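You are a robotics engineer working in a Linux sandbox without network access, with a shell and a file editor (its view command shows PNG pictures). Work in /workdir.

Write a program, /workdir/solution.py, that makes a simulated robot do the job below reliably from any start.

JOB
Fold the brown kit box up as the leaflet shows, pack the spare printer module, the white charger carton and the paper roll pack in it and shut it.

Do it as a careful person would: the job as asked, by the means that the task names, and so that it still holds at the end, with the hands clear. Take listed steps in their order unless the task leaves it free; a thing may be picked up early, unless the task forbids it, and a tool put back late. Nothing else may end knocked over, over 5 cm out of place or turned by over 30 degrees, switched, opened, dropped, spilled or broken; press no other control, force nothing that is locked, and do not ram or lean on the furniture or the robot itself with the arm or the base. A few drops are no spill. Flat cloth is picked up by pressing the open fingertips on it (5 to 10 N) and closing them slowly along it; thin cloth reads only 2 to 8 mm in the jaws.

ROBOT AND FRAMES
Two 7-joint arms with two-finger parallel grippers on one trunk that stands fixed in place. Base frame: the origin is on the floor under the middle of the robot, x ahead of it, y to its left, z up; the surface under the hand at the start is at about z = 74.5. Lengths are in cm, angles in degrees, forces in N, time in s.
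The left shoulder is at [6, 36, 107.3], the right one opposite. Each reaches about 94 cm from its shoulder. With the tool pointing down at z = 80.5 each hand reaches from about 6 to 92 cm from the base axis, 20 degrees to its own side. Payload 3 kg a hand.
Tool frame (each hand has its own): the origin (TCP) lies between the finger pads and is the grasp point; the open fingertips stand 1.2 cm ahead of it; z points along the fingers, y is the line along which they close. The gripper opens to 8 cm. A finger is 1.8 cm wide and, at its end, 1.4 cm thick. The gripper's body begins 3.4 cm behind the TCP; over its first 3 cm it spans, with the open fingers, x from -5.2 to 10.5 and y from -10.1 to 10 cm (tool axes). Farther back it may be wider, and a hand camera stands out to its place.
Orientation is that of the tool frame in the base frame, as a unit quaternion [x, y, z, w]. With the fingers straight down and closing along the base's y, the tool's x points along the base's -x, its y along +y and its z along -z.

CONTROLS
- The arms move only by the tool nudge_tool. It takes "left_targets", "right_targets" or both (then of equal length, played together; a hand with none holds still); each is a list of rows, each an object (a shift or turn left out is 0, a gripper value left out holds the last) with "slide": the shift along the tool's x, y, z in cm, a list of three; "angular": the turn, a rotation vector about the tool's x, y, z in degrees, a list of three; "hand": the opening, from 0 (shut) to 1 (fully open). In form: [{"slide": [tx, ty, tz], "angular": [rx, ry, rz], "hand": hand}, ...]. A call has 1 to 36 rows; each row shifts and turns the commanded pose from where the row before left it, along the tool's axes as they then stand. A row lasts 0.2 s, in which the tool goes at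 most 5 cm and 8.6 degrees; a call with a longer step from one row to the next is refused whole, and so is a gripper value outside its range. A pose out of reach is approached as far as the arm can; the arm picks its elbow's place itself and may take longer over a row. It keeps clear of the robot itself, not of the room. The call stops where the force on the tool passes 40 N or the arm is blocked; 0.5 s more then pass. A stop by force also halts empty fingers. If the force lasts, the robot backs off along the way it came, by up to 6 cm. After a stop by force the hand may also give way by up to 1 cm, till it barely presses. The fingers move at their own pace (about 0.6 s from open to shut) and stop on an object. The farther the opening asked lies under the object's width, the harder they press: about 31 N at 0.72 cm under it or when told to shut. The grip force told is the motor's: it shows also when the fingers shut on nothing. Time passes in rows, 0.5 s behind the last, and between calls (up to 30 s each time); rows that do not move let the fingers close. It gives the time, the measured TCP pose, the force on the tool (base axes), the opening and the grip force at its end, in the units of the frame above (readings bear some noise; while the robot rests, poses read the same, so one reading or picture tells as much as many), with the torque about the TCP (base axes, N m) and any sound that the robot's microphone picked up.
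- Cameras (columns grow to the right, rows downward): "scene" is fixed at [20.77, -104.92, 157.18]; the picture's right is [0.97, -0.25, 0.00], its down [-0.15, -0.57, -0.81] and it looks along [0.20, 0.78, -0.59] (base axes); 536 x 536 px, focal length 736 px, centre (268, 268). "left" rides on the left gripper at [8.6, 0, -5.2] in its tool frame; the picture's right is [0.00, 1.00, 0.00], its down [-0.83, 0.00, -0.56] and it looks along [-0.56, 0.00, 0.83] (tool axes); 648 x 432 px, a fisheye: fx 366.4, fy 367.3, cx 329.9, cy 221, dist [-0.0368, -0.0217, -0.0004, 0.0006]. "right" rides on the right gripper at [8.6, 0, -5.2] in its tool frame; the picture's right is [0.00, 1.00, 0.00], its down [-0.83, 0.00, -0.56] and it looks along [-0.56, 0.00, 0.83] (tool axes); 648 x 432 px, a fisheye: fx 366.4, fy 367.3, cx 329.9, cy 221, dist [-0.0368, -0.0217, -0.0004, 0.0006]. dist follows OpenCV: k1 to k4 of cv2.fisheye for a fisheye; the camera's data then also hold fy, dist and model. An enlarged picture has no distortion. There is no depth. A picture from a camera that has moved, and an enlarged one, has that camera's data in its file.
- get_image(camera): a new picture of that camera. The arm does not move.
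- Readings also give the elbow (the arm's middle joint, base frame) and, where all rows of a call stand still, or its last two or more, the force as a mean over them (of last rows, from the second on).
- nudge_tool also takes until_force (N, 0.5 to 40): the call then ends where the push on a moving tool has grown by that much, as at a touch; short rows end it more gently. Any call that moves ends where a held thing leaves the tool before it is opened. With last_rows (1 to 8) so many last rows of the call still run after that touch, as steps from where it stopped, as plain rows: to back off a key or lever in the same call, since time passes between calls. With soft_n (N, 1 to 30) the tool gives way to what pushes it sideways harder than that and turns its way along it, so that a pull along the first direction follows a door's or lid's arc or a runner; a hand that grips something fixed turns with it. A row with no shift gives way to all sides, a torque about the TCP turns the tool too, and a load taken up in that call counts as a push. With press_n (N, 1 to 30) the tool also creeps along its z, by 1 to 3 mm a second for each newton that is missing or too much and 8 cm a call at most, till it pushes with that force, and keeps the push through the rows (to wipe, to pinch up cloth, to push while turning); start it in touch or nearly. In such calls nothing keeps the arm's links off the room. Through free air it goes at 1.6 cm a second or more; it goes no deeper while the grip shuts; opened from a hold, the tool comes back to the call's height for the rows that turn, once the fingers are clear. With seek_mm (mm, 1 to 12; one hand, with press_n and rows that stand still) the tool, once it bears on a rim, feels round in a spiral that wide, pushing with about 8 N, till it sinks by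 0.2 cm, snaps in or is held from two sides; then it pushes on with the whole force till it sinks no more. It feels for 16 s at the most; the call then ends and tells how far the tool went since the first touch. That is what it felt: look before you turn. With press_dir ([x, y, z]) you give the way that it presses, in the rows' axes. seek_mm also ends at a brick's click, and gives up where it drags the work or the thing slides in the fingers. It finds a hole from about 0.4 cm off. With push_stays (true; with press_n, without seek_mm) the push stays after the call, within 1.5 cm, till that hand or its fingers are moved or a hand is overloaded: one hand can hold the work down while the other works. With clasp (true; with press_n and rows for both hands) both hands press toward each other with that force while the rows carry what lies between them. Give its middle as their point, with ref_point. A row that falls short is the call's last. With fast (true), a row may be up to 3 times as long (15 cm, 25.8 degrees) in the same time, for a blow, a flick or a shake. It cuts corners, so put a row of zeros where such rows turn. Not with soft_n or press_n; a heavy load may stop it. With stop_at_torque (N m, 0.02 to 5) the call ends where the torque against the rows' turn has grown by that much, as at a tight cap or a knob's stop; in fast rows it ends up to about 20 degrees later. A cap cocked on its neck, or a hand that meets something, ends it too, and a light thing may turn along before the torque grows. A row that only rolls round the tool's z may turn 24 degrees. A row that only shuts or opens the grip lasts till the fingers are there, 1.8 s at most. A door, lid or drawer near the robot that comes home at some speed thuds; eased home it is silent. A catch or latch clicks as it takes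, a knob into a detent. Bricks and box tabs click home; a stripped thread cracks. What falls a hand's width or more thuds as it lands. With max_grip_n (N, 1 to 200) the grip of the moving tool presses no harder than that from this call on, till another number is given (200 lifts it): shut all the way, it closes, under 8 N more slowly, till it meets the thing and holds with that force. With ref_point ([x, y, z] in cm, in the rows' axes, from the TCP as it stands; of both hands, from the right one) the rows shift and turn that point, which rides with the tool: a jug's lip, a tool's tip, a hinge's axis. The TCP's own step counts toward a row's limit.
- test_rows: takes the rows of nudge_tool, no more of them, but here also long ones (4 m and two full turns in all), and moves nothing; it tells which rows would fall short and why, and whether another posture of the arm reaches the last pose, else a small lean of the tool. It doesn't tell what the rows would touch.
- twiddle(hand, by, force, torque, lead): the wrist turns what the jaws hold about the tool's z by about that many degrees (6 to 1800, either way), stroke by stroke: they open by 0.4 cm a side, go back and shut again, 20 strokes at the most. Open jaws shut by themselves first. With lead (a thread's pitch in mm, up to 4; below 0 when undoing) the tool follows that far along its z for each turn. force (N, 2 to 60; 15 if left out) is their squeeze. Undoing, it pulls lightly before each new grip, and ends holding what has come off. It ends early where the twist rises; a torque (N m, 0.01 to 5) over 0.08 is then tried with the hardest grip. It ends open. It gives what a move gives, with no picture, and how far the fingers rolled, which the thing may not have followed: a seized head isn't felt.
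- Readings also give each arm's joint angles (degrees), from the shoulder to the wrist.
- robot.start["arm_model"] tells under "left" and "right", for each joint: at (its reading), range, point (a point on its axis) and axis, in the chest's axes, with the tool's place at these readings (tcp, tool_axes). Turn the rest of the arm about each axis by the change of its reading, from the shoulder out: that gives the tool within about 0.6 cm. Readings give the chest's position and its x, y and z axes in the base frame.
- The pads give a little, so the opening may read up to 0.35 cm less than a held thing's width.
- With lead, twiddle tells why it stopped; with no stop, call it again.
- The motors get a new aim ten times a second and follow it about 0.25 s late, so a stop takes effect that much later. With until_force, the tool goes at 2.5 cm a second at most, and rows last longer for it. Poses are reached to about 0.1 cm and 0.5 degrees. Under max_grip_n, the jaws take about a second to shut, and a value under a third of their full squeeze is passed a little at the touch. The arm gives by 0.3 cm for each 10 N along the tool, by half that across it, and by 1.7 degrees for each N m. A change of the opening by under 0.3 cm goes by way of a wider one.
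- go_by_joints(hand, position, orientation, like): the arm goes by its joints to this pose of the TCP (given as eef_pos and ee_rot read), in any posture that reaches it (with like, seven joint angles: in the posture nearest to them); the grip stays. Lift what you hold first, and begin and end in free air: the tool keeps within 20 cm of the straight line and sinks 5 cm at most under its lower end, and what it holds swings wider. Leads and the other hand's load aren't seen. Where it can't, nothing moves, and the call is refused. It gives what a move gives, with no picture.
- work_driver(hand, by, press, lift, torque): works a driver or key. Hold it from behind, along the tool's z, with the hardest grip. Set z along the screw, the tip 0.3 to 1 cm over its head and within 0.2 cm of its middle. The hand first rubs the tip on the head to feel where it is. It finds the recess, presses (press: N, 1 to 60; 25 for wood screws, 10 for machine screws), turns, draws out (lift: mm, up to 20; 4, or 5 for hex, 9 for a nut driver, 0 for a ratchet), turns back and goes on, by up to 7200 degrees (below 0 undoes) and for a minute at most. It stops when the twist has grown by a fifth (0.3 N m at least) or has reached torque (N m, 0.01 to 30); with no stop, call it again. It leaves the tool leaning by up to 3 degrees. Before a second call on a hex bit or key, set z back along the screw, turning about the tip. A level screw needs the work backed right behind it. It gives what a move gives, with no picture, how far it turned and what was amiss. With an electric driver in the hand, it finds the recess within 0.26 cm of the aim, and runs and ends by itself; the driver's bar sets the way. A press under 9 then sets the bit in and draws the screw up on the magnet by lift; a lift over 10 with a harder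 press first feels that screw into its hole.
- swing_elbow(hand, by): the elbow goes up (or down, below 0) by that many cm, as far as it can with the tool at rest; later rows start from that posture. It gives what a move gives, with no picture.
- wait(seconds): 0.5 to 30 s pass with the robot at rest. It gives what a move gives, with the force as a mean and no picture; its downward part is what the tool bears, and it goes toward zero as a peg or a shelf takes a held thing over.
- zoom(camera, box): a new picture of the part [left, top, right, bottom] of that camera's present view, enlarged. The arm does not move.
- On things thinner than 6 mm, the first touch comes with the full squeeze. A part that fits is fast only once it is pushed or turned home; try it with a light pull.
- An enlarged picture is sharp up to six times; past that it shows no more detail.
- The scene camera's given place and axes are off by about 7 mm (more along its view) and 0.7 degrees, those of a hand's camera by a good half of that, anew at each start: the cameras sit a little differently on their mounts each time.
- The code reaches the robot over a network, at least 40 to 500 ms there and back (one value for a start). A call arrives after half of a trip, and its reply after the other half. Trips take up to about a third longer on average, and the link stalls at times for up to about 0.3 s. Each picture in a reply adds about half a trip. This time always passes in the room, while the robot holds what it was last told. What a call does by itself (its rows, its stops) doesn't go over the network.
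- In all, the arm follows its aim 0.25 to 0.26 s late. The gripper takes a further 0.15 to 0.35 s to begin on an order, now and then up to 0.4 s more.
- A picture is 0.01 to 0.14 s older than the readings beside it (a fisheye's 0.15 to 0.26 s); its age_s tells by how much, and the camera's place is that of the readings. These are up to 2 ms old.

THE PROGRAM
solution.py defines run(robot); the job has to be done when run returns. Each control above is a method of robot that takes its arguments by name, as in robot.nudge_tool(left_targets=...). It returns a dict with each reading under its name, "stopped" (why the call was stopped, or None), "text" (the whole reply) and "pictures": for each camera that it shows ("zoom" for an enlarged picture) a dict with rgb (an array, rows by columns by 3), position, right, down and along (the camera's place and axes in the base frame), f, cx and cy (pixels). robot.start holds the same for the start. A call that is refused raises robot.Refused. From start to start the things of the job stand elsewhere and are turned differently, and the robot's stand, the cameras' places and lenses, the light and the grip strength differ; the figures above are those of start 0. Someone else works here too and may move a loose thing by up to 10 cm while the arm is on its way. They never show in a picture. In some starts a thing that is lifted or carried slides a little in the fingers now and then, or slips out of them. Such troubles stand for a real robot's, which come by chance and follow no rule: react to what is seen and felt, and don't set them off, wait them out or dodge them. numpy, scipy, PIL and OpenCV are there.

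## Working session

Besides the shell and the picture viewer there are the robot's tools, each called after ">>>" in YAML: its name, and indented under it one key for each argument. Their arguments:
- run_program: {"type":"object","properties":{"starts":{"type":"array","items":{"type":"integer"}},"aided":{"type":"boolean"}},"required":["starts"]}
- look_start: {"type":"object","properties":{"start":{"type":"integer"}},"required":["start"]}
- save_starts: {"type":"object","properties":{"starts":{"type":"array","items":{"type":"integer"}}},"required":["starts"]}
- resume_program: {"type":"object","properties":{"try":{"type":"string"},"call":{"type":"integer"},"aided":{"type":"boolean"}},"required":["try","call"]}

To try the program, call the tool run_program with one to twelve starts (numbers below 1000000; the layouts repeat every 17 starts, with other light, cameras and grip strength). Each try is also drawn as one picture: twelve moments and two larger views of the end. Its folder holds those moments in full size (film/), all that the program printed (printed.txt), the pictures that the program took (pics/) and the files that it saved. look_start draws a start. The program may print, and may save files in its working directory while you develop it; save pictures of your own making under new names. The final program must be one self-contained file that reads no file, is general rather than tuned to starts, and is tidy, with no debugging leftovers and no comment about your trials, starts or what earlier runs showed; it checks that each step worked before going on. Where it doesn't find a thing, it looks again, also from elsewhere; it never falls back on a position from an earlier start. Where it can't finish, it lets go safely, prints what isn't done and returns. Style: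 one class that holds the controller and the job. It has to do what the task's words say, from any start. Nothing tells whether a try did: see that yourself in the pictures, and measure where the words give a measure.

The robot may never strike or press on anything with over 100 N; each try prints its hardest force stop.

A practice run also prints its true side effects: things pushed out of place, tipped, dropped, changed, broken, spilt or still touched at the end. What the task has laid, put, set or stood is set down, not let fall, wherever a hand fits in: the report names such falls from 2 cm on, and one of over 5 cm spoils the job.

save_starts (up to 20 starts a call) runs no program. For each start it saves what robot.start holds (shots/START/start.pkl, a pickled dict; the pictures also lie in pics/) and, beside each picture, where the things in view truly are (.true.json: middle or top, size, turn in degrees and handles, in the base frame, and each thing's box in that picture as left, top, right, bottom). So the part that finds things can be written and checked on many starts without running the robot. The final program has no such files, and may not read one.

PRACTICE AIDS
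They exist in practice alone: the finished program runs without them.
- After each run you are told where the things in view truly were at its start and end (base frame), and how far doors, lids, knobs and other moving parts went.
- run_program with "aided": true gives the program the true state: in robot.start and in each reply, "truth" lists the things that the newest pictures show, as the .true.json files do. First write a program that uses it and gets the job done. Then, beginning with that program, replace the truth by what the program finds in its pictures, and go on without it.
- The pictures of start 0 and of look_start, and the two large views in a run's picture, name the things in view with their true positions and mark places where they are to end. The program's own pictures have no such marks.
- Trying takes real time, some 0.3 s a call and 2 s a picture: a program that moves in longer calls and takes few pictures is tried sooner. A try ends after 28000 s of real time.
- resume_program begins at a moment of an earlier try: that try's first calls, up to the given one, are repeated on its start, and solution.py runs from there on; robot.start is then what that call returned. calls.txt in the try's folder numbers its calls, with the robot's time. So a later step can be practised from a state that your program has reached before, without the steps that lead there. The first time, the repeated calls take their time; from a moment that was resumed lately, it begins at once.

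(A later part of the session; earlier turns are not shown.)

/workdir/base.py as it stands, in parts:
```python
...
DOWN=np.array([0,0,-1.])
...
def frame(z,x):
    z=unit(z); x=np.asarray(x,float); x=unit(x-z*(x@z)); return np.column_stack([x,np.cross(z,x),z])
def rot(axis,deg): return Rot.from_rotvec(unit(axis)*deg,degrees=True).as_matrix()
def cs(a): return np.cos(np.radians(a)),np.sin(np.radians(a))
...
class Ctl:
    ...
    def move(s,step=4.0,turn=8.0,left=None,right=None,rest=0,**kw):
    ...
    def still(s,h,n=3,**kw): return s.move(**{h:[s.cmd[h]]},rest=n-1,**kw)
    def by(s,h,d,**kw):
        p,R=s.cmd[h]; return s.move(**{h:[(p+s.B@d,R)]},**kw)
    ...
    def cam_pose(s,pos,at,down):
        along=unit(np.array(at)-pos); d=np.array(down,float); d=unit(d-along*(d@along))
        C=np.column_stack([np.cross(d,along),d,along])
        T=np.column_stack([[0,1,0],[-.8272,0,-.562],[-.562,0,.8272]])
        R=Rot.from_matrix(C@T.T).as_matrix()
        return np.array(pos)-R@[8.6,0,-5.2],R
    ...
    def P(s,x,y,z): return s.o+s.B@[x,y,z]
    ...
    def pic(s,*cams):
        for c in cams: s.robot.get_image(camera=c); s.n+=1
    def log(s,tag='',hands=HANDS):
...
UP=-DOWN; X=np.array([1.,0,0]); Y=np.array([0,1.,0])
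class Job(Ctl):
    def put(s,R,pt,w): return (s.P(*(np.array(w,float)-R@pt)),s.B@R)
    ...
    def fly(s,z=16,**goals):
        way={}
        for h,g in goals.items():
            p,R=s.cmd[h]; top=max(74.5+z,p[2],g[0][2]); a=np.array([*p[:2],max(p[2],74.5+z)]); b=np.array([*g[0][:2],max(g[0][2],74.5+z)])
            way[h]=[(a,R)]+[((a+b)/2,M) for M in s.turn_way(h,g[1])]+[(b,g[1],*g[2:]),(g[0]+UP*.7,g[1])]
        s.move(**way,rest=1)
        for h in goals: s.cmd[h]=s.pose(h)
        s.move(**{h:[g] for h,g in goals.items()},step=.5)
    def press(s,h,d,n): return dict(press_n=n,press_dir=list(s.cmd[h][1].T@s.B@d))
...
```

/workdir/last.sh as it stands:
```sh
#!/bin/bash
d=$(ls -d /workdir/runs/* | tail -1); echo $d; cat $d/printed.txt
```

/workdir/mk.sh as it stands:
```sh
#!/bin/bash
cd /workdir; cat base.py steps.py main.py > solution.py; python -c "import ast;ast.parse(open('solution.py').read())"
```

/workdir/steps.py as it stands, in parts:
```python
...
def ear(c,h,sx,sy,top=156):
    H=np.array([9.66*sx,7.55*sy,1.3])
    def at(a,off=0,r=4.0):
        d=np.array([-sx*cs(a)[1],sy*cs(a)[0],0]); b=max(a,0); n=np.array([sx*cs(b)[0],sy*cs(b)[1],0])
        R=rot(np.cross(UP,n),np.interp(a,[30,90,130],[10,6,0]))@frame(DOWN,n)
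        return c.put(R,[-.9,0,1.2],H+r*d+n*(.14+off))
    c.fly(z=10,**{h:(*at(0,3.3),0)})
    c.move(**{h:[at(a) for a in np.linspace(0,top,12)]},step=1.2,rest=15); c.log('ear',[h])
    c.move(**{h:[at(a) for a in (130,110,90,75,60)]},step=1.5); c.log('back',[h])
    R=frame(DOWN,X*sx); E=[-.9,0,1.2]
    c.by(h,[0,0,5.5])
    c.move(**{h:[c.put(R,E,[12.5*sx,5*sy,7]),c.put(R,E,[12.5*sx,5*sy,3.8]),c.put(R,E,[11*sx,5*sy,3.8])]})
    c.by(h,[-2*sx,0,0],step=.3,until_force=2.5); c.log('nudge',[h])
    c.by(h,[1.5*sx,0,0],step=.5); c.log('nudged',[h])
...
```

>>> run_program:
  starts: [0]
  aided: true

```text
start 0: the program ran to its end; ended at 212 s after 94 calls; force stops 0; side effects: kit box is still touched; kit box lid is still touched; picture: runs/031_start0/film.png
truly, at the start (base frame, cm): brown kit box middle [42.0, -9.6, 74.6], turned 175.0 degrees; spare printer module middle [67.0, 12.7, 76.1], turned 109.0 degrees; brown kit box inside top [42.0, -9.8, 74.8], turned 175.0 degrees; white charger carton middle [32.3, 21.2, 75.9], turned -143.0 degrees; paper roll pack middle [46.4, 25.8, 76.0], turned 125.0 degrees; leaflet middle [75.0, -16.0, 87.8], turned -83.0 degrees; brown kit box left back ear middle [53.3, -21.1, 74.6], turned to 0.0 degrees (shut 90.0, open 0.0); brown kit box left side middle [54.2, -10.7, 74.6], turned to 0.0 degrees (shut 90.0, open 0.0); brown kit box left lid wing middle [51.4, -31.3, 74.6], turned to 0.0 degrees (shut 90.0, open 0.0); brown kit box back wall middle [41.1, -20.1, 74.6], turned to -0.0 degrees (shut 90.0, open 0.0); brown kit box left front ear middle [55.1, -0.2, 74.6], turned to -0.0 degrees (shut 90.0, open 0.0); marker pen middle [81.8, 22.0, 75.4], turned 160.0 degrees; brown kit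 box lid middle [40.3, -30.0, 74.6], turned to 0.0 degrees (shut 90.0, open 0.0); brown kit box front wall middle [43.0, 0.8, 74.6], turned to -0.0 degrees (shut 90.0, open 0.0); brown kit box lid flap middle [39.4, -39.4, 74.6], turned to 0.0 degrees (shut 90.0, open 0.0); brown kit box wall top middle [43.2, 3.7, 74.6], turned to -0.0 degrees (shut 90.0, open 0.0)
truly, at the end (base frame, cm): brown kit box middle [42.1, -15.9, 74.6], turned 173.0 degrees; spare printer module middle [67.0, 12.7, 76.1], turned 109.0 degrees; brown kit box inside top [42.1, -16.1, 74.8], turned 173.0 degrees; white charger carton middle [32.3, 21.2, 75.9], turned -143.0 degrees; paper roll pack middle [46.4, 25.8, 76.0], turned 125.0 degrees; brown kit box back wall middle [40.8, -26.3, 74.6], turned to 0.0 degrees (shut 90.0, open 0.0); brown kit box left back ear middle [51.6, -27.3, 77.2], turned to -23.9 degrees (shut 90.0, open 0.0); brown kit box inner wall middle [43.5, -4.3, 81.6], turned to 1.5 degrees (shut 90.0, open 0.0); brown kit box wall top middle [43.5, -4.7, 78.8], turned to 32.9 degrees (shut 90.0, open 0.0); brown kit box left side middle [51.7, -17.1, 77.2], turned to 88.8 degrees (shut 90.0, open 0.0); brown kit box lid middle [39.6, -36.2, 74.6], turned to -0.0 degrees (shut 90.0, open 0.0); brown kit box left lid wing middle [50.6, -37.9, 74.7], turned to 0.2 degrees (shut 90.0, open 0.0); brown kit box front wall middle [43.2, -6.4, 76.6], turned to 48.6 degrees (shut 90.0, open 0.0); brown kit box right back ear middle [30.0, -24.6, 77.2], turned to -27.6 degrees (shut 90.0, open 0.0); brown kit box left front ear middle [49.8, -9.0, 77.3], turned to 86.1 degrees (shut 90.0, open 0.0); brown kit box right front ear middle [36.4, -7.5, 77.2], turned to 88.6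 degrees (shut 90.0, open 0.0)
truly, parts that move: brown kit box left back ear turns from 90 (shut) to 0 (open) degrees: 0 at the start, -50 to 0.2 on the way, -23.9 at the end; brown kit box left side turns from 90 (shut) to 0 (open) degrees: 0 at the start, 0 to 152.2 on the way, 88.8 at the end; brown kit box left lid wing turns from 90 (shut) to 0 (open) degrees: 0 at the start, 0 to 0.2 on the way, 0.2 at the end; brown kit box back wall turns from 90 (shut) to 0 (open) degrees: -0 at the start, -0 to 0.1 on the way, 0 at the end; brown kit box left front ear turns from 90 (shut) to 0 (open) degrees: -0 at the start, -50 to 150.6 on the way, 86.1 at the end; brown kit box lid turns from 90 (shut) to 0 (open) degrees: 0 at the start, -0.1 to 0.1 on the way, -0 at the end; brown kit box front wall turns from 90 (shut) to 0 (open) degrees: -0 at the start, -0 to 90.6 on the way, 48.6 at the end; brown kit box lid flap turns from 90 (shut) to 0 (open) degrees: 0 at the start, 0 to 0 on the way, 0 at the end
rs=84 
#60 137 back l[-6.87 10.76  2.54] F[ 0.4  0.6 -0.3] box[0.  0.  0.2] 173 t0 lbe=-24 rfe=89 rs=84 
#63 143 nudge l[-10.52   5.18   5.18] F[-0.9 -0.4 -0.4] box[ 0.  -0.1  0.1] 172 t0 lbe=-24 rbe=-28 rfe=89 rs=91 stop
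#64 144 nudged l[-12.14   5.13   5.19] F[-0.6  0.2  0. ] box[ 0.  -0.1  0.1] 172 t0 lbe=-24 rbe=-28 rfe=89 rs=91 
#68 161 ear l[6.84 4.49 2.14] F[-0.2  0.6 -0.3] box[ 0.  -0.1  0.2] 172 t0 lbe=-24 lfe=151 ls=81 rbe=-28 
#69 165 back l[ 6.59 10.83  1.98] F[0.2 0.  0.1] box[ 0.  -0.1  0.2] 172 t0 lbe=-24 lfe=86 ls=83 
#72 171 nudge l[10.65  5.29  4.44] F[-0.   0.2  0.3] ERR0.6,3 box[-0.1 -0.   0.2] 173 t0 lbe=-24 lfe=86 ls=90 rbe=-28 stop
#73 172 nudged l[12.26  5.31  4.35] F[-0.  -0.5 -0.2] ERR0.7,3 box[-0.1 -0.   0.2] 173 t0 lbe=-24 lfe=86 ls=90 rbe=-28 
#74 173 ears l[12.87  5.11 12.47] F[ 0.1  0.6 -0.9] ERR0.9,3 r[ -0.03 -17.16   1.51] F[-2.6  1.6 15.2] box[-0.1 -0.   0.1] 173 t0 lbe=-24 lfe=86 ls=90 rbe=-28 
#80 184 pin l[12.92  5.02 12.56] F[-0.  -0.1 -0.2] ERR0.9,3 r[ 4.16 -9.94  1.48] F[-4.7 -3.  18.8] box[-0.1 -0.   0.1] 173 t0 lbe=-24 lfe=86 ls=90 rbe=-28 rs=91 
#85 195 edge 0.08 0.12 l[ 0.32 19.56  1.37] F[1.2 1.3 0.7] box[-0.1 -0.   0.1] 173 t0 lbe=-24 lfe=86 ls=90 rbe=-28 rfe=89 stop
#86 196 press l[ 0.28 19.52  1.36] F[-0.1  3.5  2.1] box[-0.1 -0.   0.1] 173 t0 lbe=-24 lfe=86 ls=90 rbe=-28 rfe=89 
#87 198 walk l[ 0.01 19.51  1.56] F[ 1.9  6.  -0.2] box[-0.1 -0.   0.1] 173 t0 fw=2 lbe=-24 lfe=86 ls=90 rbe=-28 rfe=89 wt=1 
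   B [-2.17 18.5   0.07]
#88 201 lift l[ 0.12 18.14  6.1 ] F[ 0.   1.5 -0.3] box[-0.1 -0.   0.1] 173 t0 fw=20 iw=8 lbe=-24 lfe=86 ls=90 rbe=-28 rfe=89 wt=9 
#89 203 (50, 32, 4, 15) l[ 0.23 13.66  9.9 ] F[-0.7  6.4  5.7] box[-0.1 -0.   0.1] 173 t0 fw=53 iw=11 lbe=-24 lfe=87 ls=89 rbe=-28 rfe=89 wt=12 
#90 205 (80, 48, 3.5, 15) l[0.04 7.99 9.71] F[1.1 2.6 1.3] box[-0.1 -0.   0.1] 173 t0 fw=90 iw=9 lbe=-24 lfe=90 ls=89 rfe=90 rs=91 wt=11 
#91 207 (88, 75, 3.5, 15) l[0.06 5.55 8.08] F[-0.6  3.3  1.5] box[-0.1 -0.   0.1] 173 t0 fw=91 iw=12 lbe=-24 lfe=91 ls=89 rfe=91 rs=91 wt=53 
#92 208 (88, 92, 3.5, 15) l[0.09 5.24 7.36] F[-1.4 -0.4  5.3] box[-0.1 -0.   0.1] 173 t0 fw=90 iw=10 lbe=-24 lfe=90 ls=89 rfe=91 rs=91 wt=68 
#93 210 rest l[ 0.07 14.99  8.12] F[-0.4  1.   0.3] box[-0.1 -0.   0.1] 173 t0 fw=49 iw=2 lbe=-24 lfe=86 ls=89 rbe=-28 rfe=89 wt=33 
#94 212  l[ 0.18 17.21 12.98] F[-0.1  0.5  0.4] r[ 4.2  -9.92  1.49] F[-2.9 -3.  18. ] box[-0.1 -0.   0.1] 173 t0 fw=49 iw=2 lbe=-24 lfe=86 ls=89 rbe=-28 rfe=89 wt=33
```

```bash
cd /workdir && ./last.sh | cut -c1-200 | head -36
```

```text
/workdir/runs/031_start0
#6 13 pin l[-16.98  11.02  12.19] F[ 0.1 -0.2 -0. ] r[ 4.48 -4.36  1.67] F[-6.2 -3.2 20.3] box[0.  0.  0.1] 175 t0 
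#11 21 edge 0.02 0.08 l[-15.67   5.46   1.33] F[-0.1  0.3  0.4] box[0.1 0.  0.1] 175 t0 stop
#12 22 press l[-15.6    5.45   1.32] F[-4.9  0.4  1. ] box[0.1 0.  0.1] 175 t0 
#13 25 walk l[-15.54   5.25   1.53] F[-5.3  1.6  1.9] box[0.1 0.  0.1] 175 t0 rs=4 
   B [-14.54   3.06   0.03]
#14 27 lift l[-15.02   5.42   3.06] F[-6.6  3.4 -0.8] box[0.3 0.  0.1] 175 t0 rs=29 
#16 40 arc l[-7.09  5.25  2.84] F[-4.3  1.9 15.9] ERR0.6,0 r[ 4.69 -4.31  1.66] F[-1.9 -1.7 22.6] ERR0.6,1 box[0.3 0.  0.1] 175 t0 rbe=-53 rfe=-51 rs=153 
#17 42 back l[-12.23   5.43   5.45] F[ 0.3 -0.8  0.2] r[ 4.69 -4.31  1.67] F[-1.9 -2.1 20.8] ERR0.6,1 box[0.3 0.  0.1] 175 t0 rbe=-28 rfe=-21 rs=90 
#20 46 free l[-14.29  11.14  13.61] F[-0.4 -0.9 -0.4] r[ 4.45 -4.57 11.78] F[-0.7 -1.  -0.2] box[0.2 0.  0.1] 175 t0 rbe=-28 rfe=-21 rs=90 
#24 56 pinch l[-9.79 -0.09  3.46] F[ 0.1 -0.3  0.4] r[  8.32 -29.46  20.55] F[0.1 0.1 0.1] box[-0.1  0.1  0.2] 175 t0 rbe=-28 rfe=-21 rs=90 
#25 58 moved l[-9.15 -6.07  3.45] F[0.9 0.9 3.1] r[  8.32 -29.46  20.55] F[ 0.2 -0.1  0. ] box[ 0.5 -6.2  0.2] 173 t0 rbe=-28 rfe=-21 rs=90 
#27 61 free l[-9.79  0.05 13.18] F[ 0.1 -0.9  0. ] r[  8.59 -22.89  20.54] F[ 0.8 -0.6 -0.4] box[0.  0.  0.1] 173 t0 rbe=-28 rfe=-21 rs=90 
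#33 74 pin l[-5.02  4.48  1.51] F[-5.3  5.1 20. ] r[ 16.94 -10.99  11.89] F[ 0.   0.1 -0. ] box[0.  0.  0.1] 173 t0 rbe=-28 rfe=-21 rs=90 
#38 82 edge 0.21 0.20 r[15.69 -5.39  1.44] F[ 0.9  0.1 -1.8] box[0.  0.  0.1] 173 t0 ls=1 rbe=-28 rfe=-21 rs=90 stop
#41 86 edge 0.16 0.13 r[15.71 -5.41  1.37] F[ 1.8 -0.5 -1.4] box[0.  0.  0.1] 173 t0 ls=1 rbe=-28 rfe=-21 rs=90 stop
#42 87 press r[15.68 -5.44  1.48] F[ 3.7  0.1 -0.8] box[0.  0.  0.1] 173 t0 ls=2 rbe=-28 rfe=-21 rs=90 
#43 89 walk r[15.6  -5.18  1.72] F[5.1 1.4 0. ] box[0.  0.  0.1] 173 t0 ls=7 rbe=-28 rfe=-21 rs=90 
   B [14.6  -3.    0.22]
#44 92 lift r[15.12 -5.37  3.29] F[ 4.8 -1.5 -1.5] box[ 0.  -0.1  0.1] 173 t0 ls=32 rbe=-28 rfe=-21 rs=90 
#46 104 arc l[-4.99  4.42  1.5 ] F[-4.1  3.4 21.4] r[ 7.29 -5.2   2.9 ] F[-0.6 -3.4 12.8] ERR0.7,0 box[ 0.  -0.1  0.1] 173 t0 lbe=-50 lfe=-50 ls=152 rbe=-28 rfe=-21 rs=90 
#47 107 back l[-4.98  4.42  1.5 ] F[-2.9  3.4 21. ] r[12.21 -5.31  5.7 ] F[-0.1  0.1 -0.5] box[ 0.  -0.1  0.1] 173 t0 lbe=-24 lfe=-26 ls=90 rbe=-28 rfe=-21 rs=90 
#50 111 free l[-4.81  4.66 11.66] F[-0.4 -0.8  0.7] r[ 14.15 -10.61  13.59] F[-0.3  0.3 -0.3] box[-0.1 -0.   0.2] 173 t0 lbe=-24 lfe=-26 ls=90 rbe=-28 rfe=-21 rs=90 
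#55 121 pin l[-7.95 18.17 13.8 ] F[ 0.2  0.1 -0.1] r[ -0.01 -17.24   1.51] F[-2.7 -0.7 13.2] box[0.  0.  0.2] 173 t0 lbe=-24 rbe=-28 rfe=-21 
#59 134 ear l[-7.17  4.45  2.68] F[ 0.5  0.  -0.1] box[0.  0.  0.1] 173 t0 lbe=-24 rbe=-28 rfe=155 rs=84 
#60 137 back l[-6.87 10.76  2.54] F[ 0.4  0.6 -0.3] box[0.  0.  0.2] 173 t0 lbe=-24 rfe=89 rs=84 
#63 143 nudge l[-10.52   5.18   5.18] F[-0.9 -0.4 -0.4] box[ 0.  -0.1  0.1] 172 t0 lbe=-24 rbe=-28 rfe=89 rs=91 stop
#64 144 nudged l[-12.14   5.13   5.19] F[-0.6  0.2  0. ] box[ 0.  -0.1  0.1] 172 t0 lbe=-24 rbe=-28 rfe=89 rs=91 
#68 161 ear l[6.84 4.49 2.14] F[-0.2  0.6 -0.3] box[ 0.  -0.1  0.2] 172 t0 lbe=-24 lfe=151 ls=81 rbe=-28 
#69 165 back l[ 6.59 10.83  1.98] F[0.2 0.  0.1] box[ 0.  -0.1  0.2] 172 t0 lbe=-24 lfe=86 ls=83 
#72 171 nudge l[10.65  5.29  4.44] F[-0.   0.2  0.3] ERR0.6,3 box[-0.1 -0.   0.2] 173 t0 lbe=-24 lfe=86 ls=90 rbe=-28 stop
#73 172 nudged l[12.26  5.31  4.35] F[-0.  -0.5 -0.2] ERR0.7,3 box[-0.1 -0.   0.2] 173 t0 lbe=-24 lfe=86 ls=90 rbe=-28 
#74 173 ears l[12.87  5.11 12.47] F[ 0.1  0.6 -0.9] ERR0.9,3 r[ -0.03 -17.16   1.51] F[-2.6  1.6 15.2] box[-0.1 -0.   0.1] 173 t0 lbe=-24 lfe=86 ls=90 rbe=-28 
#80 184 pin l[12.92  5.02 12.56] F[-0.  -0.1 -0.2] ERR0.9,3 r[ 4.16 -9.94  1.48] F[-4.7 -3.  18.8] box[-0.1 -0.   0.1] 173 t0 lbe=-24 lfe=86 ls=90 rbe=-28 rs=91 
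#85 195 edge 0.08 0.12 l[ 0.32 19.56  1.37] F[1.2 1.3 0.7] box[-0.1 -0.   0.1] 173 t0 lbe=-24 lfe=86 ls=90 rbe=-28 rfe=89 stop
#86 196 press l[ 0.28 19.52  1.36] F[-0.1  3.5  2.1] box[-0.1 -0.   0.1] 173 t0 lbe=-24 lfe=86 ls=90 rbe=-28 rfe=89 
```

```bash
cd /workdir && python - <<'E'
import re,numpy as np
from scipy.spatial.transform import Rotation as Rot
t=open('runs/031_start0/texts.txt').read().split('--- ')[1:]
for b in t:
    n=int(b.split('\n')[0])
    if 56<=n<=75:
        g=lambda k:eval(re.search(k+r': (\[.*?\])',b).group(1))
        R=Rot.from_quat(g('left_ee_rot')).as_matrix()
        print(n,g('left_eef_pos'),'z',R[:,2].round(3),'az',round(np.degrees(np.arctan2(R[1,0],R[0,0])),1),g('left_joint angles'))
print(t[66][:900])
E
sed -n 60,72p runs/031_start0/calls.txt | cut -c1-300
```

```text
56 [29.69, -2.7, 77.18] z [ 0.174 -0.025 -0.984] az 172.6 [95.0, 27.2, -26.6, 145.9, 30.6, 5.6, 33.7]
57 [29.47, -2.54, 76.93] z [ 0.174 -0.023 -0.984] az 173.1 [94.9, 27.4, -26.2, 146.1, 31.1, 5.2, 34.1]
58 [35.63, -10.61, 77.18] z [ 0.001  0.004 -1.   ] az 17.1 [41.0, 33.0, 14.7, 124.2, -19.6, 25.1, -91.5]
59 [35.63, -10.61, 77.18] z [ 0.001  0.004 -1.   ] az 17.1 [41.0, 33.0, 14.7, 124.2, -19.6, 25.1, -91.5]
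60 [36.69, -4.38, 77.04] z [ 0.056 -0.128 -0.99 ] az 113.1 [52.0, 27.4, 1.6, 138.3, 9.3, 6.6, -22.6]
61 [36.44, -4.35, 82.61] z [ 0.055 -0.13  -0.99 ] az 113.2 [55.8, 18.0, -1.9, 140.9, 10.0, 13.5, -22.3]
62 [31.17, -9.34, 79.67] z [-0.002  0.002 -1.   ] az 173.1 [76.7, 25.5, -13.9, 132.2, 15.0, 23.8, 43.4]
63 [32.39, -9.48, 79.68] z [-0.002  0.002 -1.   ] az 173.1 [77.1, 26.5, -15.3, 130.8, 16.5, 24.6, 41.4]
64 [30.78, -9.33, 79.69] z [ 0.     0.002 -1.   ] az 173.1 [78.5, 25.4, -15.2, 132.7, 16.2, 23.7, 42.9]
65 [57.78, -6.25, 78.38] z [-0.123  0.016 -0.992] az -7.2 [28.1, 47.4, 12.1, 91.7, -7.1, 48.1, -145.3]
66 [57.61, -6.43, 77.38] z [-0.117  0.017 -0.993] az -7.0 [28.5, 48.5, 11.8, 91.5, -7.5, 46.9, -144.6]
67 [49.54, -12.28, 76.64] z [-0.047  0.011 -0.999] az 149.3 [65.6, 46.8, -19.3, 99.1, 24.5, 40.7, 1.9]
68 [49.54, -12.28, 76.64] z [-0.047  0.011 -0.999] az 149.3 [65.6, 46.8, -19.3, 99.1, 24.5, 40.7, 1.9]
69 [50.06, -5.95, 76.48] z [-0.128 -0.105 -0.986] az 53.6 [36.3, 39.5, 6.1, 110.7, 10.3, 32.1, -94.3]
70 [50.28, -5.85, 82.02] z [-0.128 -0.105 -0.986] az 53.7 [37.1, 32.6, 5.0, 112.4, 11.0, 37.3, -94.1]
71 [54.46, -12.1, 78.88] z [-0.048  0.005 -0.999] az -6.7 [35.6, 47.1, 10.3, 91.7, -8.5, 44.3, -137.7]
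72 [53.42, -11.95, 78.94] z [-0.048  0.003 -0.999] az -6.7 [35.6, 45.8, 10.6, 94.1, -8.6, 43.1, -137.0]
73 [55.02, -12.12, 78.85] z [-0.05   0.005 -0.999] az -6.7 [35.1, 47.9, 10.6, 90.3, -8.7, 45.0, -137.9]
74 [55.6, -12.4, 86.97] z [-0.048  0.005 -0.999] az -6.7 [33.7, 40.6, 12.5, 89.9, -8.0, 52.7, -138.3]
75 [55.67, -12.5, 87.03] z [-0.048  0.005 -0.999] az -6.7 [33.7, 40.7, 12.5, 89.7, -8.0, 52.9, -138.3]
67
time: 160.0
left_eef_pos: [49.54, -12.28, 76.64]
left_ee_rot: [0.264, 0.964, -0.001, -0.024]
left_force: [-0.6, 0.0, 0.3]
left_mean force: [-0.2, 0.5, -0.2]
left_moment: [-0.01, 0.0, 0.02]
left_opening: 0.02
left_gripper_force: 23.1
left_joint angles: [65.6, 46.8, -19.3, 99.1, 24.5, 40.7, 1.9]
left_elbow: [20.11, 11.32, 123.36]
right_eef_pos: [40.13, -32.99, 76.01]
right_ee_rot: [-0.663, 0.749, 0.0, -0.001]
right_force: [0.6, -1.1, 12.4]
right_mean force: [0.04, -1.25, 13.71]
right_still pressing with: 14
right_moment: [0.02, 0.11, -0.02]
right_opening: 8.0
right_gripper_force: 0.1
right_joint angles: [-2.4, 17.4, 1.0, 161.8, -26.0, 0.9, -58.4]
right_elbow: [23.44, -36.79, 135.04]
left joints allow a turn about the tool's z of: [250.0, -130.0]
chest position: [-0.01, 0.01, 107.3]
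chest axes: [[1.0, 0.0, 0.0002], [0.0, 1.0, -0.0001], [-0.0002, 0.0001, 1.0]]

60 137.0 s nudge_tool
61 138.2 s nudge_tool
62 140.8 s nudge_tool
63 142.9 s nudge_tool
64 144.1 s nudge_tool
65 150.6 s nudge_tool
66 152.1 s nudge_tool
67 160.0 s nudge_tool
68 161.4 s nudge_tool
69 165.0 s nudge_tool
70 166.1 s nudge_tool
71 168.8 s nudge_tool
72 170.6 s nudge_tool
```

```bash
cd /workdir && python - <<'E'
t=open('runs/031_start0/texts.txt').read().split('--- ')[1:]
for n in (64,65): print('\n'.join(l for l in t[n].split('\n') if not l.startswith(('right_','chest'))))
E
python - <<'E'
import pickle
s=pickle.load(open('/workdir/shots/0/start.pkl','rb'))
for h in ('left','right'):
    print([j['range'] for j in s['arm_model'][h]['joints']] if 'joints' in s['arm_model'][h] else s['arm_model'][h])
E
cat /workdir/kin.py
```

```text
65
time: 150.6
left_eef_pos: [57.78, -6.25, 78.38]
left_ee_rot: [0.996, -0.063, -0.062, -0.004]
left_force: [-5.9, -0.2, 9.3]
left_moment: [0.0, -1.47, -0.08]
left_opening: 0.02
left_gripper_force: 22.8
left_joint angles: [28.1, 47.4, 12.1, 91.7, -7.1, 48.1, -145.3]
left_elbow: [30.64, 20.78, 122.96]
left joints allow a turn about the tool's z of: [80.0, -290.0]

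66
time: 152.1
left_eef_pos: [57.61, -6.43, 77.38]
left_ee_rot: [0.996, -0.061, -0.059, -0.005]
left_force: [-13.1, -1.3, 21.2]
left_moment: [-0.06, -3.18, -0.08]
left_opening: 0.02
left_gripper_force: 22.9
left_joint angles: [28.5, 48.5, 11.8, 91.5, -7.5, 46.9, -144.6]
left_elbow: [30.64, 20.67, 122.11]
left joints allow a turn about the tool's z of: [80.0, -290.0]

{'at': [-1.64, -2.1, -0.12, 127.19, -0.01, 54.91, -1.75], 'range': [[-164.0, 164.0], [-99.0, 99.0], [-164.0, 164.0], [6.0, 174.0], [-164.0, 164.0], [-33.0, 179.0], [-209.0, 119.0]], 'point': [[6.0, 36.0, 0.0], [6.0, 36.0, 0.0], [4.85, 35.97, 31.58], [13.09, 36.22, 31.88], [49.23, 37.32, 16.55], [49.23, 37.32, 16.55], [58.03, 37.59, 5.85]], 'axis': [[0.0, 0.0, -1.0], [-0.0285, 0.9996, 0.0], [0.0365, 0.001, -0.9993], [-0.0306, 0.9995, -0.0001], [-0.8178, -0.025, 0.575], [-0.0305, 0.9995, 0.0], [0.0001, 0.0, 1.0]], 'slides': [False, False, False, False, False, False, False], 'tcp': [58.02, 37.59, -4.15], 'tool_axes': [[-1.0, 0.0, 0.0001], [0.0, 1.0, 0.0], [-0.0001, 0.0, -1.0]]}
{'at': [10.43, 3.87, 5.16, 113.51, -0.39, 62.64, 15.75], 'range': [[-164.0, 164.0], [-99.0, 99.0], [-164.0, 164.0], [6.0, 174.0], [-164.0, 164.0], [-33.0, 179.0], [-209.0, 119.0]], 'point': [[6.0, -36.0, 0.0], [6.0, -36.0, 0.0], [8.1, -35.61, 31.53], [16.02, -33.4, 30.97], [52.51, -23.16, 20.65], [52.51, -23.16, 20.65], [60.98, -20.77, 9.95]], 'axis': [[0.0, 0.0, 1.0], [-0.1811, 0.9835, 0.0], [0.0663, 0.0122, 0.9977], [-0.2686, 0.9632, 0.0061], [0.8548, 0.2412, -0.4596], [-0.2716, 0.9624, 0.0], [0.0, 0.0, -1.0]], 'slides': [False, False, False, False, False, False, False], 'tcp': [60.98, -20.77, -0.05], 'tool_axes': [[-1.0, -0.0001, 0.0], [-0.0001, 1.0, 0.0], [0.0, 0.0, -1.0]]}
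import numpy as np, pickle, re
from scipy.spatial.transform import Rotation as Rot
M=pickle.load(open('/workdir/shots/0/start.pkl','rb'))['arm_model']
def fk(h,q):
    m=M[h]; R=np.eye(3); t=np.zeros(3); P=[]; A=[]
    for a,p,ax,x in zip(m['at'],m['point'],m['axis'],q):
        p=np.array(p); ax=np.array(ax); P.append(R@p+t); A.append(R@ax)
        Q=Rot.from_rotvec(ax/np.linalg.norm(ax)*(x-a),degrees=True).as_matrix()
        t=R@(p-Q@p)+t; R=R@Q
    P.append(R@np.array(m['tcp'])+t)
    return np.array(P)+[0,0,107.3],np.array(A),R@np.array(m['tool_axes']).T
def seg(a,b,c,d):
    s=np.linspace(0,1,40)[:,None]; p=a+s*(b-a); q=c+s*(d-c); D=np.linalg.norm(p[:,None]-q[None],axis=2); i=np.unravel_index(D.argmin(),D.shape); return D.min(),s[i[0],0],s[i[1],0]
if __name__=='__main__':
    import sys
    for f in sys.argv[1:]:
        for b in open(f).read().split('--- ')[1:]:
            if 'meet the other' not in b: continue
            q={h:eval(re.search(h+r'_joint angles: (.*)',b).group(1)) for h in ('left','right')}
            K={h:fk(h,q[h]) for h in q}
            print(b.split('\n')[0],re.search(r'(\w+) hand out',b).group(1),K['left'][0][-1].round(1),K['right'][0][-1].round(1))
            S={h:dict(fore=(P[3],P[4]),wr=(P[4],P[6]),hand=(P[6],P[7])) for h,(P,_,_) in K.items()}
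            print('   ',*[f"{a}-{b}:{seg(*x,*y)[0]:.1f}({seg(*x,*y)[1]:.1f},{seg(*x,*y)[2]:.1f})" for a,x in S['left'].items() for b,y in S['right'].items() if seg(*x,*y)[0]<24])
```

```bash
cd /workdir
python - <<'E'
s=open('steps.py').read()
s=s.replace("b=max(a,0); n=np.array([sx*cs(b)[0],sy*cs(b)[1],0])","b=max(a,45); n=np.array([sx*cs(b)[0],sy*cs(b)[1],0]); m=np.array([sx*cs(a)[0],sy*cs(a)[1],0])")
s=s.replace("return c.put(R,[-.9,0,1.2],H+r*d+n*(.14+off))","return c.put(R,[0,0,1.2],H+r*d+m*(1.04+off))").replace("at(0,3.3)","at(0,4.2)")
s+='''
def fork(c,u,cam,P,finger,tilt,gap,pitch=0):
    R0=frame(DOWN,cam); sg=np.sign(R0[:,1]@u)*(1 if finger==2 else -1)
    R=rot(-X,pitch)@rot(np.cross(UP,u),tilt)@R0
    return (*c.put(R,[0,sg*gap/2,1.2],P),gap/8)
def roll_over(c):
    h='left'; x=-3.3
    f=lambda y,z,t,g=4.3:fork(c,Y,-X,[x,y,z],1,t,g)
    c.fly(z=13,left=f(15.5,7.2,20)); c.log('fork',[h])
    for seg in ([f(11,8,20),f(8,8.4,20)],[f(6.5,7.7,20),f(5.2,6.6,20),f(4.3,5.4,20)],[f(4.1,4.2,12)],[f(4,2.8,5)],[f(3.9,1.1,0)]):
        c.move(left=seg,step=1,rest=1); c.log('roll',[h])
    for g in (3.2,2.2,1.4):
        c.move(left=[f(8.2-g,1.1,0,g)],step=.3,rest=3); c.log(f'g{g}',[h])
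    c.move(left=[f(7.55,1.1,0,0)],rest=4); c.log('shut',[h]); print(c.r['left_opening'])
    c.move(left=[(*c.cmd[h],.4)],rest=4); c.log('open',[h])
'''
open('steps.py','w').write(s)
E
cat > main.py <<'E'
def main(c):
    roll_over(c); c.pic('left','scene')
E
./mk.sh
```

```text
(no output)
```

>>> resume_program:
  try: "031_start0"
  call: 94
  aided: true

```text
start 0: the program ran to its end; ended at 236 s after 14 calls; force stops 0; side effects: kit box is still touched; kit box lid is still touched; picture: runs/032_start0/film.png
truly, at the start (base frame, cm): brown kit box middle [42.0, -9.6, 74.6], turned 175.0 degrees; spare printer module middle [67.0, 12.7, 76.1], turned 109.0 degrees; brown kit box inside top [42.0, -9.8, 74.8], turned 175.0 degrees; white charger carton middle [32.3, 21.2, 75.9], turned -143.0 degrees; paper roll pack middle [46.4, 25.8, 76.0], turned 125.0 degrees; leaflet middle [75.0, -16.0, 87.8], turned -83.0 degrees; brown kit box left back ear middle [53.3, -21.1, 74.6], turned to 0.0 degrees (shut 90.0, open 0.0); brown kit box left side middle [54.2, -10.7, 74.6], turned to 0.0 degrees (shut 90.0, open 0.0); brown kit box left lid wing middle [51.4, -31.3, 74.6], turned to 0.0 degrees (shut 90.0, open 0.0); brown kit box back wall middle [41.1, -20.1, 74.6], turned to -0.0 degrees (shut 90.0, open 0.0); brown kit box left front ear middle [55.1, -0.2, 74.6], turned to -0.0 degrees (shut 90.0, open 0.0); marker pen middle [81.8, 22.0, 75.4], turned 160.0 degrees; brown kit box lid middle [40.3, -30.0, 74.6], turned to 0.0 degrees (shut 90.0, open 0.0); brown kit box front wall middle [43.0, 0.8, 74.6], turned to -0.0 degrees (shut 90.0, open 0.0); brown kit box lid flap middle [39.4, -39.4, 74.6], turned to 0.0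 degrees (shut 90.0, open 0.0); brown kit box wall top middle [43.2, 3.7, 74.6], turned to -0.0 degrees (shut 90.0, open 0.0)
truly, at the end (base frame, cm): brown kit box middle [42.2, -15.8, 74.6], turned 172.0 degrees; spare printer module middle [67.0, 12.7, 76.1], turned 109.0 degrees; brown kit box inside top [42.2, -15.9, 74.8], turned 172.0 degrees; brown kit box right front ear middle [36.6, -7.3, 77.2], turned to 89.6 degrees (shut 90.0, open 0.0); brown kit box front wall middle [43.3, -7.9, 77.2], turned to 89.8 degrees (shut 90.0, open 0.0); brown kit box inner wall middle [43.2, -8.6, 77.5], turned to 108.5 degrees (shut 90.0, open 0.0); brown kit box wall top middle [43.2, -8.2, 79.9], turned to 69.7 degrees (shut 90.0, open 0.0); brown kit box back wall middle [40.8, -26.1, 74.6], turned to 0.0 degrees (shut 90.0, open 0.0); brown kit box left back ear middle [51.6, -27.3, 77.2], turned to -23.9 degrees (shut 90.0, open 0.0); brown kit box right side middle [32.7, -14.5, 77.2], turned to 90.5 degrees (shut 90.0, open 0.0); brown kit box left front ear middle [49.9, -9.1, 77.2], turned to 89.6 degrees (shut 90.0, open 0.0); brown kit box left side middle [51.8, -17.0, 77.2], turned to 89.9 degrees (shut 90.0, open 0.0); brown kit box lid middle [39.5, -36.0, 74.6], turned to -0.0 degrees (shut 90.0, open 0.0); brown kit box left lid wing middle [50.5, -37.8, 74.7], turned to 0.2 degrees (shut 90.0, open 0.0); brown kit box right back ear middle [30.0, -24.3, 77.2], turned to -27.5 degrees (shut 90.0, open 0.0); brown kit box right lid wing middle [28.4, -34.8, 74.7], turned to 0.2 degrees (shut 90.0, open 0.0)
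truly, parts that move: brown kit box left back ear turns from 90 (shut) to 0 (open) degrees: 0 at the start, -50 to 0.2 on the way, -23.9 at the end; brown kit box left side turns from 90 (shut) to 0 (open) degrees: 0 at the start, 0 to 152.2 on the way, 89.9 at the end; brown kit box left lid wing turns from 90 (shut) to 0 (open) degrees: 0 at the start, 0 to 0.2 on the way, 0.2 at the end; brown kit box back wall turns from 90 (shut) to 0 (open) degrees: -0 at the start, -0 to 0.1 on the way, 0 at the end; brown kit box left front ear turns from 90 (shut) to 0 (open) degrees: -0 at the start, -50 to 150.6 on the way, 89.6 at the end; brown kit box lid turns from 90 (shut) to 0 (open) degrees: 0 at the start, -0.1 to 0.1 on the way, -0 at the end; brown kit box front wall turns from 90 (shut) to 0 (open) degrees: -0 at the start, -0 to 90.6 on the way, 89.8 at the end; brown kit box lid flap turns from 90 (shut) to 0 (open) degrees: 0 at the start, 0 to 0 on the way, 0 at the end
#2 217 fork l[-3.33 18.12  7.65] F[-0.3 -0.2 -0.6] box[0.  0.  0.1] 173 t0 fw=49 iw=2 lbe=-24 lfe=86 ls=89 rbe=-28 rfe=89 wt=33 
#3 220 roll l[-3.55 10.64  8.8 ] F[-0.8  0.5  0. ] box[0.  0.  0.1] 173 t0 fw=80 iw=2 lbe=-24 lfe=89 ls=88 rfe=89 rs=91 wt=39 
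#4 222 roll l[-3.35  6.96  6.  ] F[0.7 2.2 3.4] box[0.  0.  0.1] 173 t0 fw=90 iw=10 lbe=-24 lfe=90 ls=89 rfe=90 rs=91 wt=78 
#5 223 roll l[-3.35  6.52  5.18] F[-0.1 -0.6  3.5] box[0.  0.  0.1] 173 t0 fw=90 iw=10 lbe=-24 lfe=90 ls=90 rfe=90 rs=91 wt=96 
#6 224 roll l[-3.3   6.33  4.22] F[ 1.1 -1.   5.2] box[0.  0.  0.1] 173 t0 fw=90 iw=25 lbe=-24 lfe=90 ls=90 rfe=90 rs=91 wt=98 
#7 226 roll l[-3.5   6.06  2.47] F[-1.2 -2.7  1.3] box[0.  0.  0.1] 173 t0 fw=90 iw=42 lbe=-24 lfe=90 ls=90 rfe=90 rs=91 wt=98 
#8 228 g3.2 l[-3.52  6.77  2.38] F[-0.1 -3.7  0.1] box[0.  0.  0.1] 173 t0 fw=90 iw=56 lbe=-24 lfe=90 ls=90 rfe=90 rs=91 wt=98 
#9 229 g2.2 l[-3.49  6.95  2.42] F[ 1.  -8.5  0.2] box[0.  0.  0.1] 173 t0 fw=89 iw=63 lbe=-24 lfe=90 ls=90 rfe=90 rs=91 wt=96 
#10 231 g1.4 l[-3.38  7.39  2.64] F[-0.  -6.1  2.2] box[0.1 0.1 0.1] 172 t0 fw=89 iw=89 lbe=-24 lfe=90 ls=90 rfe=90 rs=91 wt=79 
#11 233 shut l[-3.37  7.78  2.65] F[-1.4  1.4  7.7] box[0.1 0.1 0.1] 172 t0 fw=90 iw=109 lbe=-24 lfe=90 ls=90 rfe=90 rs=90 wt=71 
0.91
#12 235 open l[-3.4   7.78  2.67] F[ 0.5 -0.2 -0.1] box[0.1 0.1 0.1] 172 t0 fw=90 iw=108 lbe=-24 lfe=90 ls=90 rfe=90 rs=90 wt=70
```

```bash
cd /workdir && grep -v -E '^(left_|right_|chest|time|left joints|right joints|$)' runs/032_start0/texts.txt | cut -c1-300 | head -40; ls runs/032_start0/pics | tail -5
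```

```text
--- 1
--- 2
--- 3
--- 4
--- 5
--- 6
--- 7
--- 8
--- 9
--- 10
--- 11
--- 12
136_left.json
136_left.png
137_scene.json
137_scene.png
```

View /workdir/runs/032_start0/film.png

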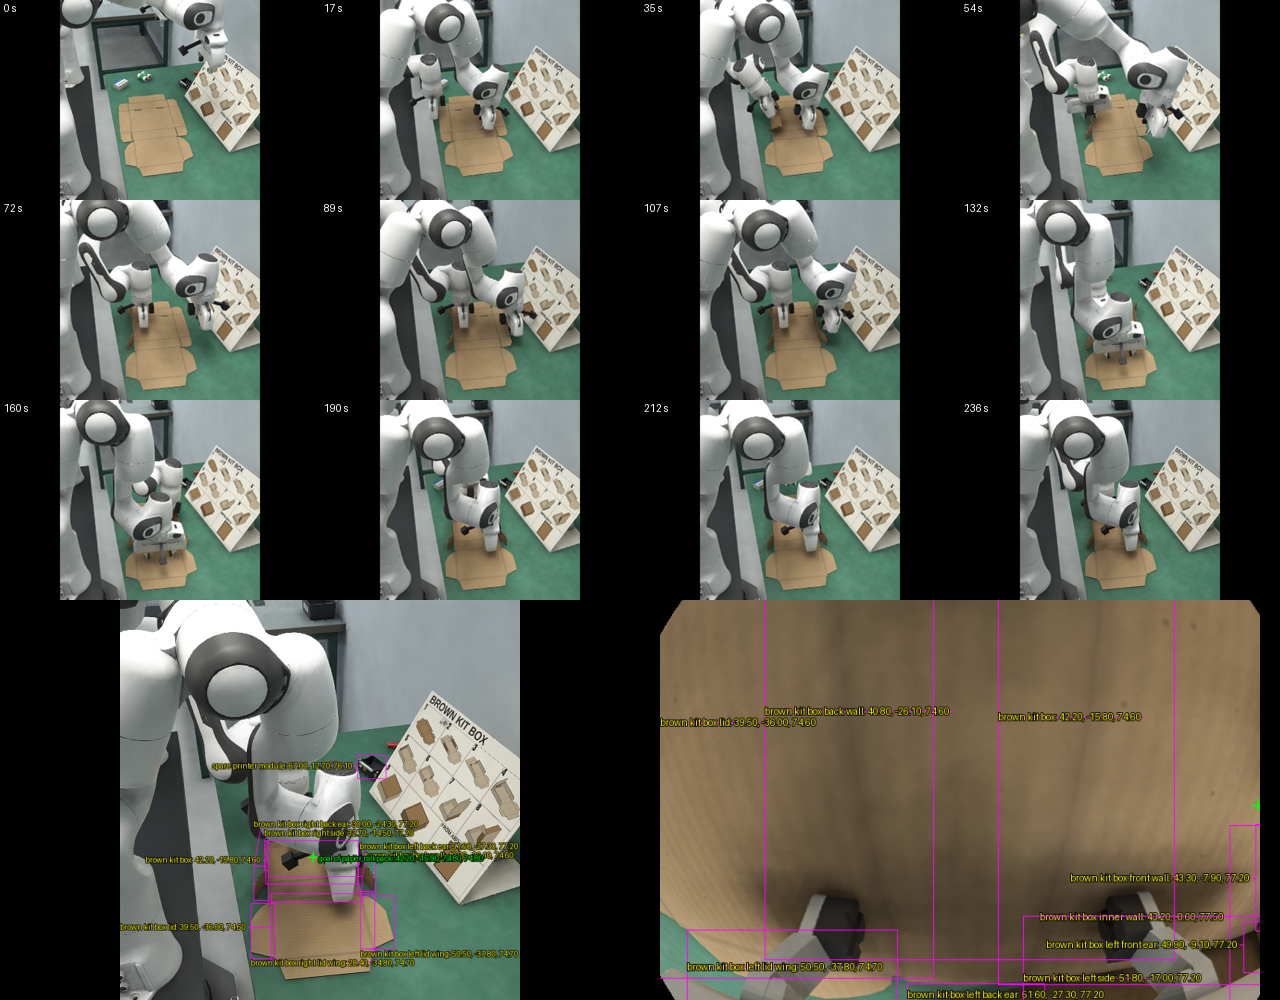

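```bash
cd /workdir && cat > main.py <<'E'
def main(c):
    h='left'
    c.by(h,[0,0,9]); c.log('up',[h])
    c.move(left=[c.cam_pose(c.P(-3,-2,11),c.P(3,7,1),c.B@[0,-1,-1])]) if 0 else None
    R=frame(DOWN,-X)
    c.move(left=[(*c.put(R,[0,0,1.2],[-3.3,7.4,6.6]),0)],rest=2); c.log('over',[h])
    for n in (3,6,12,20):
        c.by(h,[0,0,-2],step=.2,until_force=3) if n==3 else None
        c.still(h,6,**c.press(h,DOWN,n)); c.log(f'p{n}',[h])
    c.by(h,[0,0,3]); c.log('off',[h])
    c.pic('left')
E
./mk.sh
```

```text
(no output)
```

>>> resume_program:
  try: "032_start0"
  call: 106
  aided: true

```text
start 0: the program ran to its end; ended at 249 s after 9 calls; force stops 0; side effects: kit box is still touched; kit box lid is still touched; picture: runs/033_start0/film.png
truly, at the start (base frame, cm): brown kit box middle [42.0, -9.6, 74.6], turned 175.0 degrees; spare printer module middle [67.0, 12.7, 76.1], turned 109.0 degrees; brown kit box inside top [42.0, -9.8, 74.8], turned 175.0 degrees; white charger carton middle [32.3, 21.2, 75.9], turned -143.0 degrees; paper roll pack middle [46.4, 25.8, 76.0], turned 125.0 degrees; leaflet middle [75.0, -16.0, 87.8], turned -83.0 degrees; brown kit box left back ear middle [53.3, -21.1, 74.6], turned to 0.0 degrees (shut 90.0, open 0.0); brown kit box left side middle [54.2, -10.7, 74.6], turned to 0.0 degrees (shut 90.0, open 0.0); brown kit box left lid wing middle [51.4, -31.3, 74.6], turned to 0.0 degrees (shut 90.0, open 0.0); brown kit box back wall middle [41.1, -20.1, 74.6], turned to -0.0 degrees (shut 90.0, open 0.0); brown kit box left front ear middle [55.1, -0.2, 74.6], turned to -0.0 degrees (shut 90.0, open 0.0); marker pen middle [81.8, 22.0, 75.4], turned 160.0 degrees; brown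 kit box lid middle [40.3, -30.0, 74.6], turned to 0.0 degrees (shut 90.0, open 0.0); brown kit box front wall middle [43.0, 0.8, 74.6], turned to -0.0 degrees (shut 90.0, open 0.0); brown kit box lid flap middle [39.4, -39.4, 74.6], turned to 0.0 degrees (shut 90.0, open 0.0); brown kit box wall top middle [43.2, 3.7, 74.6], turned to -0.0 degrees (shut 90.0, open 0.0)
truly, at the end (base frame, cm): brown kit box middle [42.2, -15.8, 74.6], turned 172.0 degrees; spare printer module middle [67.0, 12.7, 76.1], turned 109.0 degrees; brown kit box inside top [42.2, -15.9, 74.8], turned 172.0 degrees; white charger carton middle [32.3, 21.2, 75.9], turned -143.0 degrees; paper roll pack middle [46.4, 25.8, 76.0], turned 125.0 degrees; brown kit box back wall middle [40.8, -26.1, 74.6], turned to 0.0 degrees (shut 90.0, open 0.0); brown kit box wall top middle [43.2, -8.2, 79.9], turned to 69.8 degrees (shut 90.0, open 0.0); brown kit box left back ear middle [51.6, -27.3, 77.2], turned to -23.9 degrees (shut 90.0, open 0.0); brown kit box inner wall middle [43.2, -8.6, 77.5], turned to 108.0 degrees (shut 90.0, open 0.0); brown kit box front wall middle [43.3, -7.9, 77.2], turned to 89.7 degrees (shut 90.0, open 0.0); brown kit box right front ear middle [36.6, -7.3, 77.2], turned to 89.6 degrees (shut 90.0, open 0.0); brown kit box left side middle [51.8, -17.0, 77.2], turned to 89.8 degrees (shut 90.0, open 0.0); brown kit box lid middle [39.5, -36.0, 74.6], turned to -0.0 degrees (shut 90.0, open 0.0); brown kit box left front ear middle [49.9, -9.1, 77.2], turned to 89.6 degrees (shut 90.0, open 0.0); brown kit box right side middle [32.7, -14.5, 77.2], turned to 90.5 degrees (shut 90.0, open 0.0); brown kit box left lid wing middle [50.5, -37.8, 74.7], turned to 0.2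 degrees (shut 90.0, open 0.0)
truly, parts that move: brown kit box left back ear turns from 90 (shut) to 0 (open) degrees: 0 at the start, -23.9 to 0 on the way, -23.9 at the end; brown kit box left side turns from 90 (shut) to 0 (open) degrees: 0 at the start, 0 to 90 on the way, 89.8 at the end; brown kit box left lid wing turns from 90 (shut) to 0 (open) degrees: 0 at the start, 0 to 0.2 on the way, 0.2 at the end; brown kit box back wall turns from 90 (shut) to 0 (open) degrees: -0 at the start, -0 to 0.1 on the way, 0 at the end; brown kit box left front ear turns from 90 (shut) to 0 (open) degrees: -0 at the start, -0 to 90 on the way, 89.6 at the end; brown kit box lid turns from 90 (shut) to 0 (open) degrees: 0 at the start, 0 to 0 on the way, -0 at the end; brown kit box front wall turns from 90 (shut) to 0 (open) degrees: -0 at the start, -0 to 90.5 on the way, 89.7 at the end; brown kit box lid flap turns from 90 (shut) to 0 (open) degrees: 0 at the start, 0 to 0 on the way, 0 at the end
#1 237 up l[-3.78  7.63 11.19] F[0.4 0.2 0.4] box[0.  0.  0.1] 172 t0 fw=90 iw=108 lbe=-24 lfe=90 ls=90 rbe=-28 rs=90 wt=70 
#2 238 over l[-3.35  7.46  7.4 ] F[-0.   0.1 -0.4] box[0.  0.  0.1] 172 t0 fw=90 iw=108 lbe=-24 lfe=90 ls=90 rbe=-28 rs=90 wt=70 
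#4 242 p3 l[-3.13  7.36  6.83] F[0.2 0.2 2.8] box[0.  0.  0.1] 172 t0 fw=90 iw=108 lbe=-24 lfe=90 ls=90 rbe=-28 rs=90 wt=70 
#5 244 p6 l[-3.13  7.36  6.81] F[-0.8  1.2  5.6] box[0.  0.  0.1] 172 t0 fw=90 iw=108 lbe=-24 lfe=90 ls=90 rbe=-28 rs=90 wt=70 
#6 246 p12 l[-3.13  7.36  6.79] F[-2.3  2.9 11.5] box[0.  0.  0.1] 172 t0 fw=90 iw=108 lbe=-24 lfe=90 ls=90 rbe=-28 rs=90 wt=70 
#7 247 p20 l[-3.13  7.33  6.78] F[-4.7  4.2 19. ] box[0.  0.  0.1] 172 t0 fw=90 iw=108 lbe=-24 lfe=90 ls=90 rbe=-28 rs=90 wt=70 
#8 248 off l[-3.13  7.6   8.99] F[ 0.1 -0.7 -0.6] box[0.  0.  0.1] 172 t0 fw=90 iw=108 lbe=-24 lfe=90 ls=90 rbe=-28 rs=90 wt=70
```

```bash
cd /workdir && cat > main.py <<'E'
def main(c):
    h='left'
    c.move(left=[c.put(frame(DOWN,-X),[0,0,0],[-5,10,12])])
    c.move(left=[c.put(frame(DOWN,-Y),[0,0,0],[-5,9.5,8])+(1,)],rest=2); c.log('look',[h])
    c.robot.zoom(camera='left',box=[204,80,464,340])
    c.move(left=[c.put(frame(DOWN,-X),[0,0,0],[-3.3,8,12])+(.4,)])
    f=lambda y,z,t,g=4.3:fork(c,Y,-X,[-3.3,y,z],1,t,g)
    c.move(left=[f(6,7,0,3),f(6,1.15,0,3)],rest=1); c.log('down',[h])
    for t in (-2,-5,-8):
        c.move(left=[f(7.55,1.15,t,0)],rest=5); c.log(f'shut{t}',[h]); print(c.r['left_opening'])
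        c.move(left=[(*c.cmd[h],.3)],rest=4); c.log('open',[h])
    c.move(left=[c.put(frame(DOWN,-X),[0,0,0],[-3.3,7.5,9])])
    c.move(left=[c.put(frame(DOWN,-X),[0,0,0],[-5,10,12])])
    c.move(left=[c.put(frame(DOWN,-Y),[0,0,0],[-5,9.5,8])+(1,)],rest=2); c.log('look',[h])
    c.robot.zoom(camera='left',box=[204,80,464,340])
E
./mk.sh
```

```text
(no output)
```

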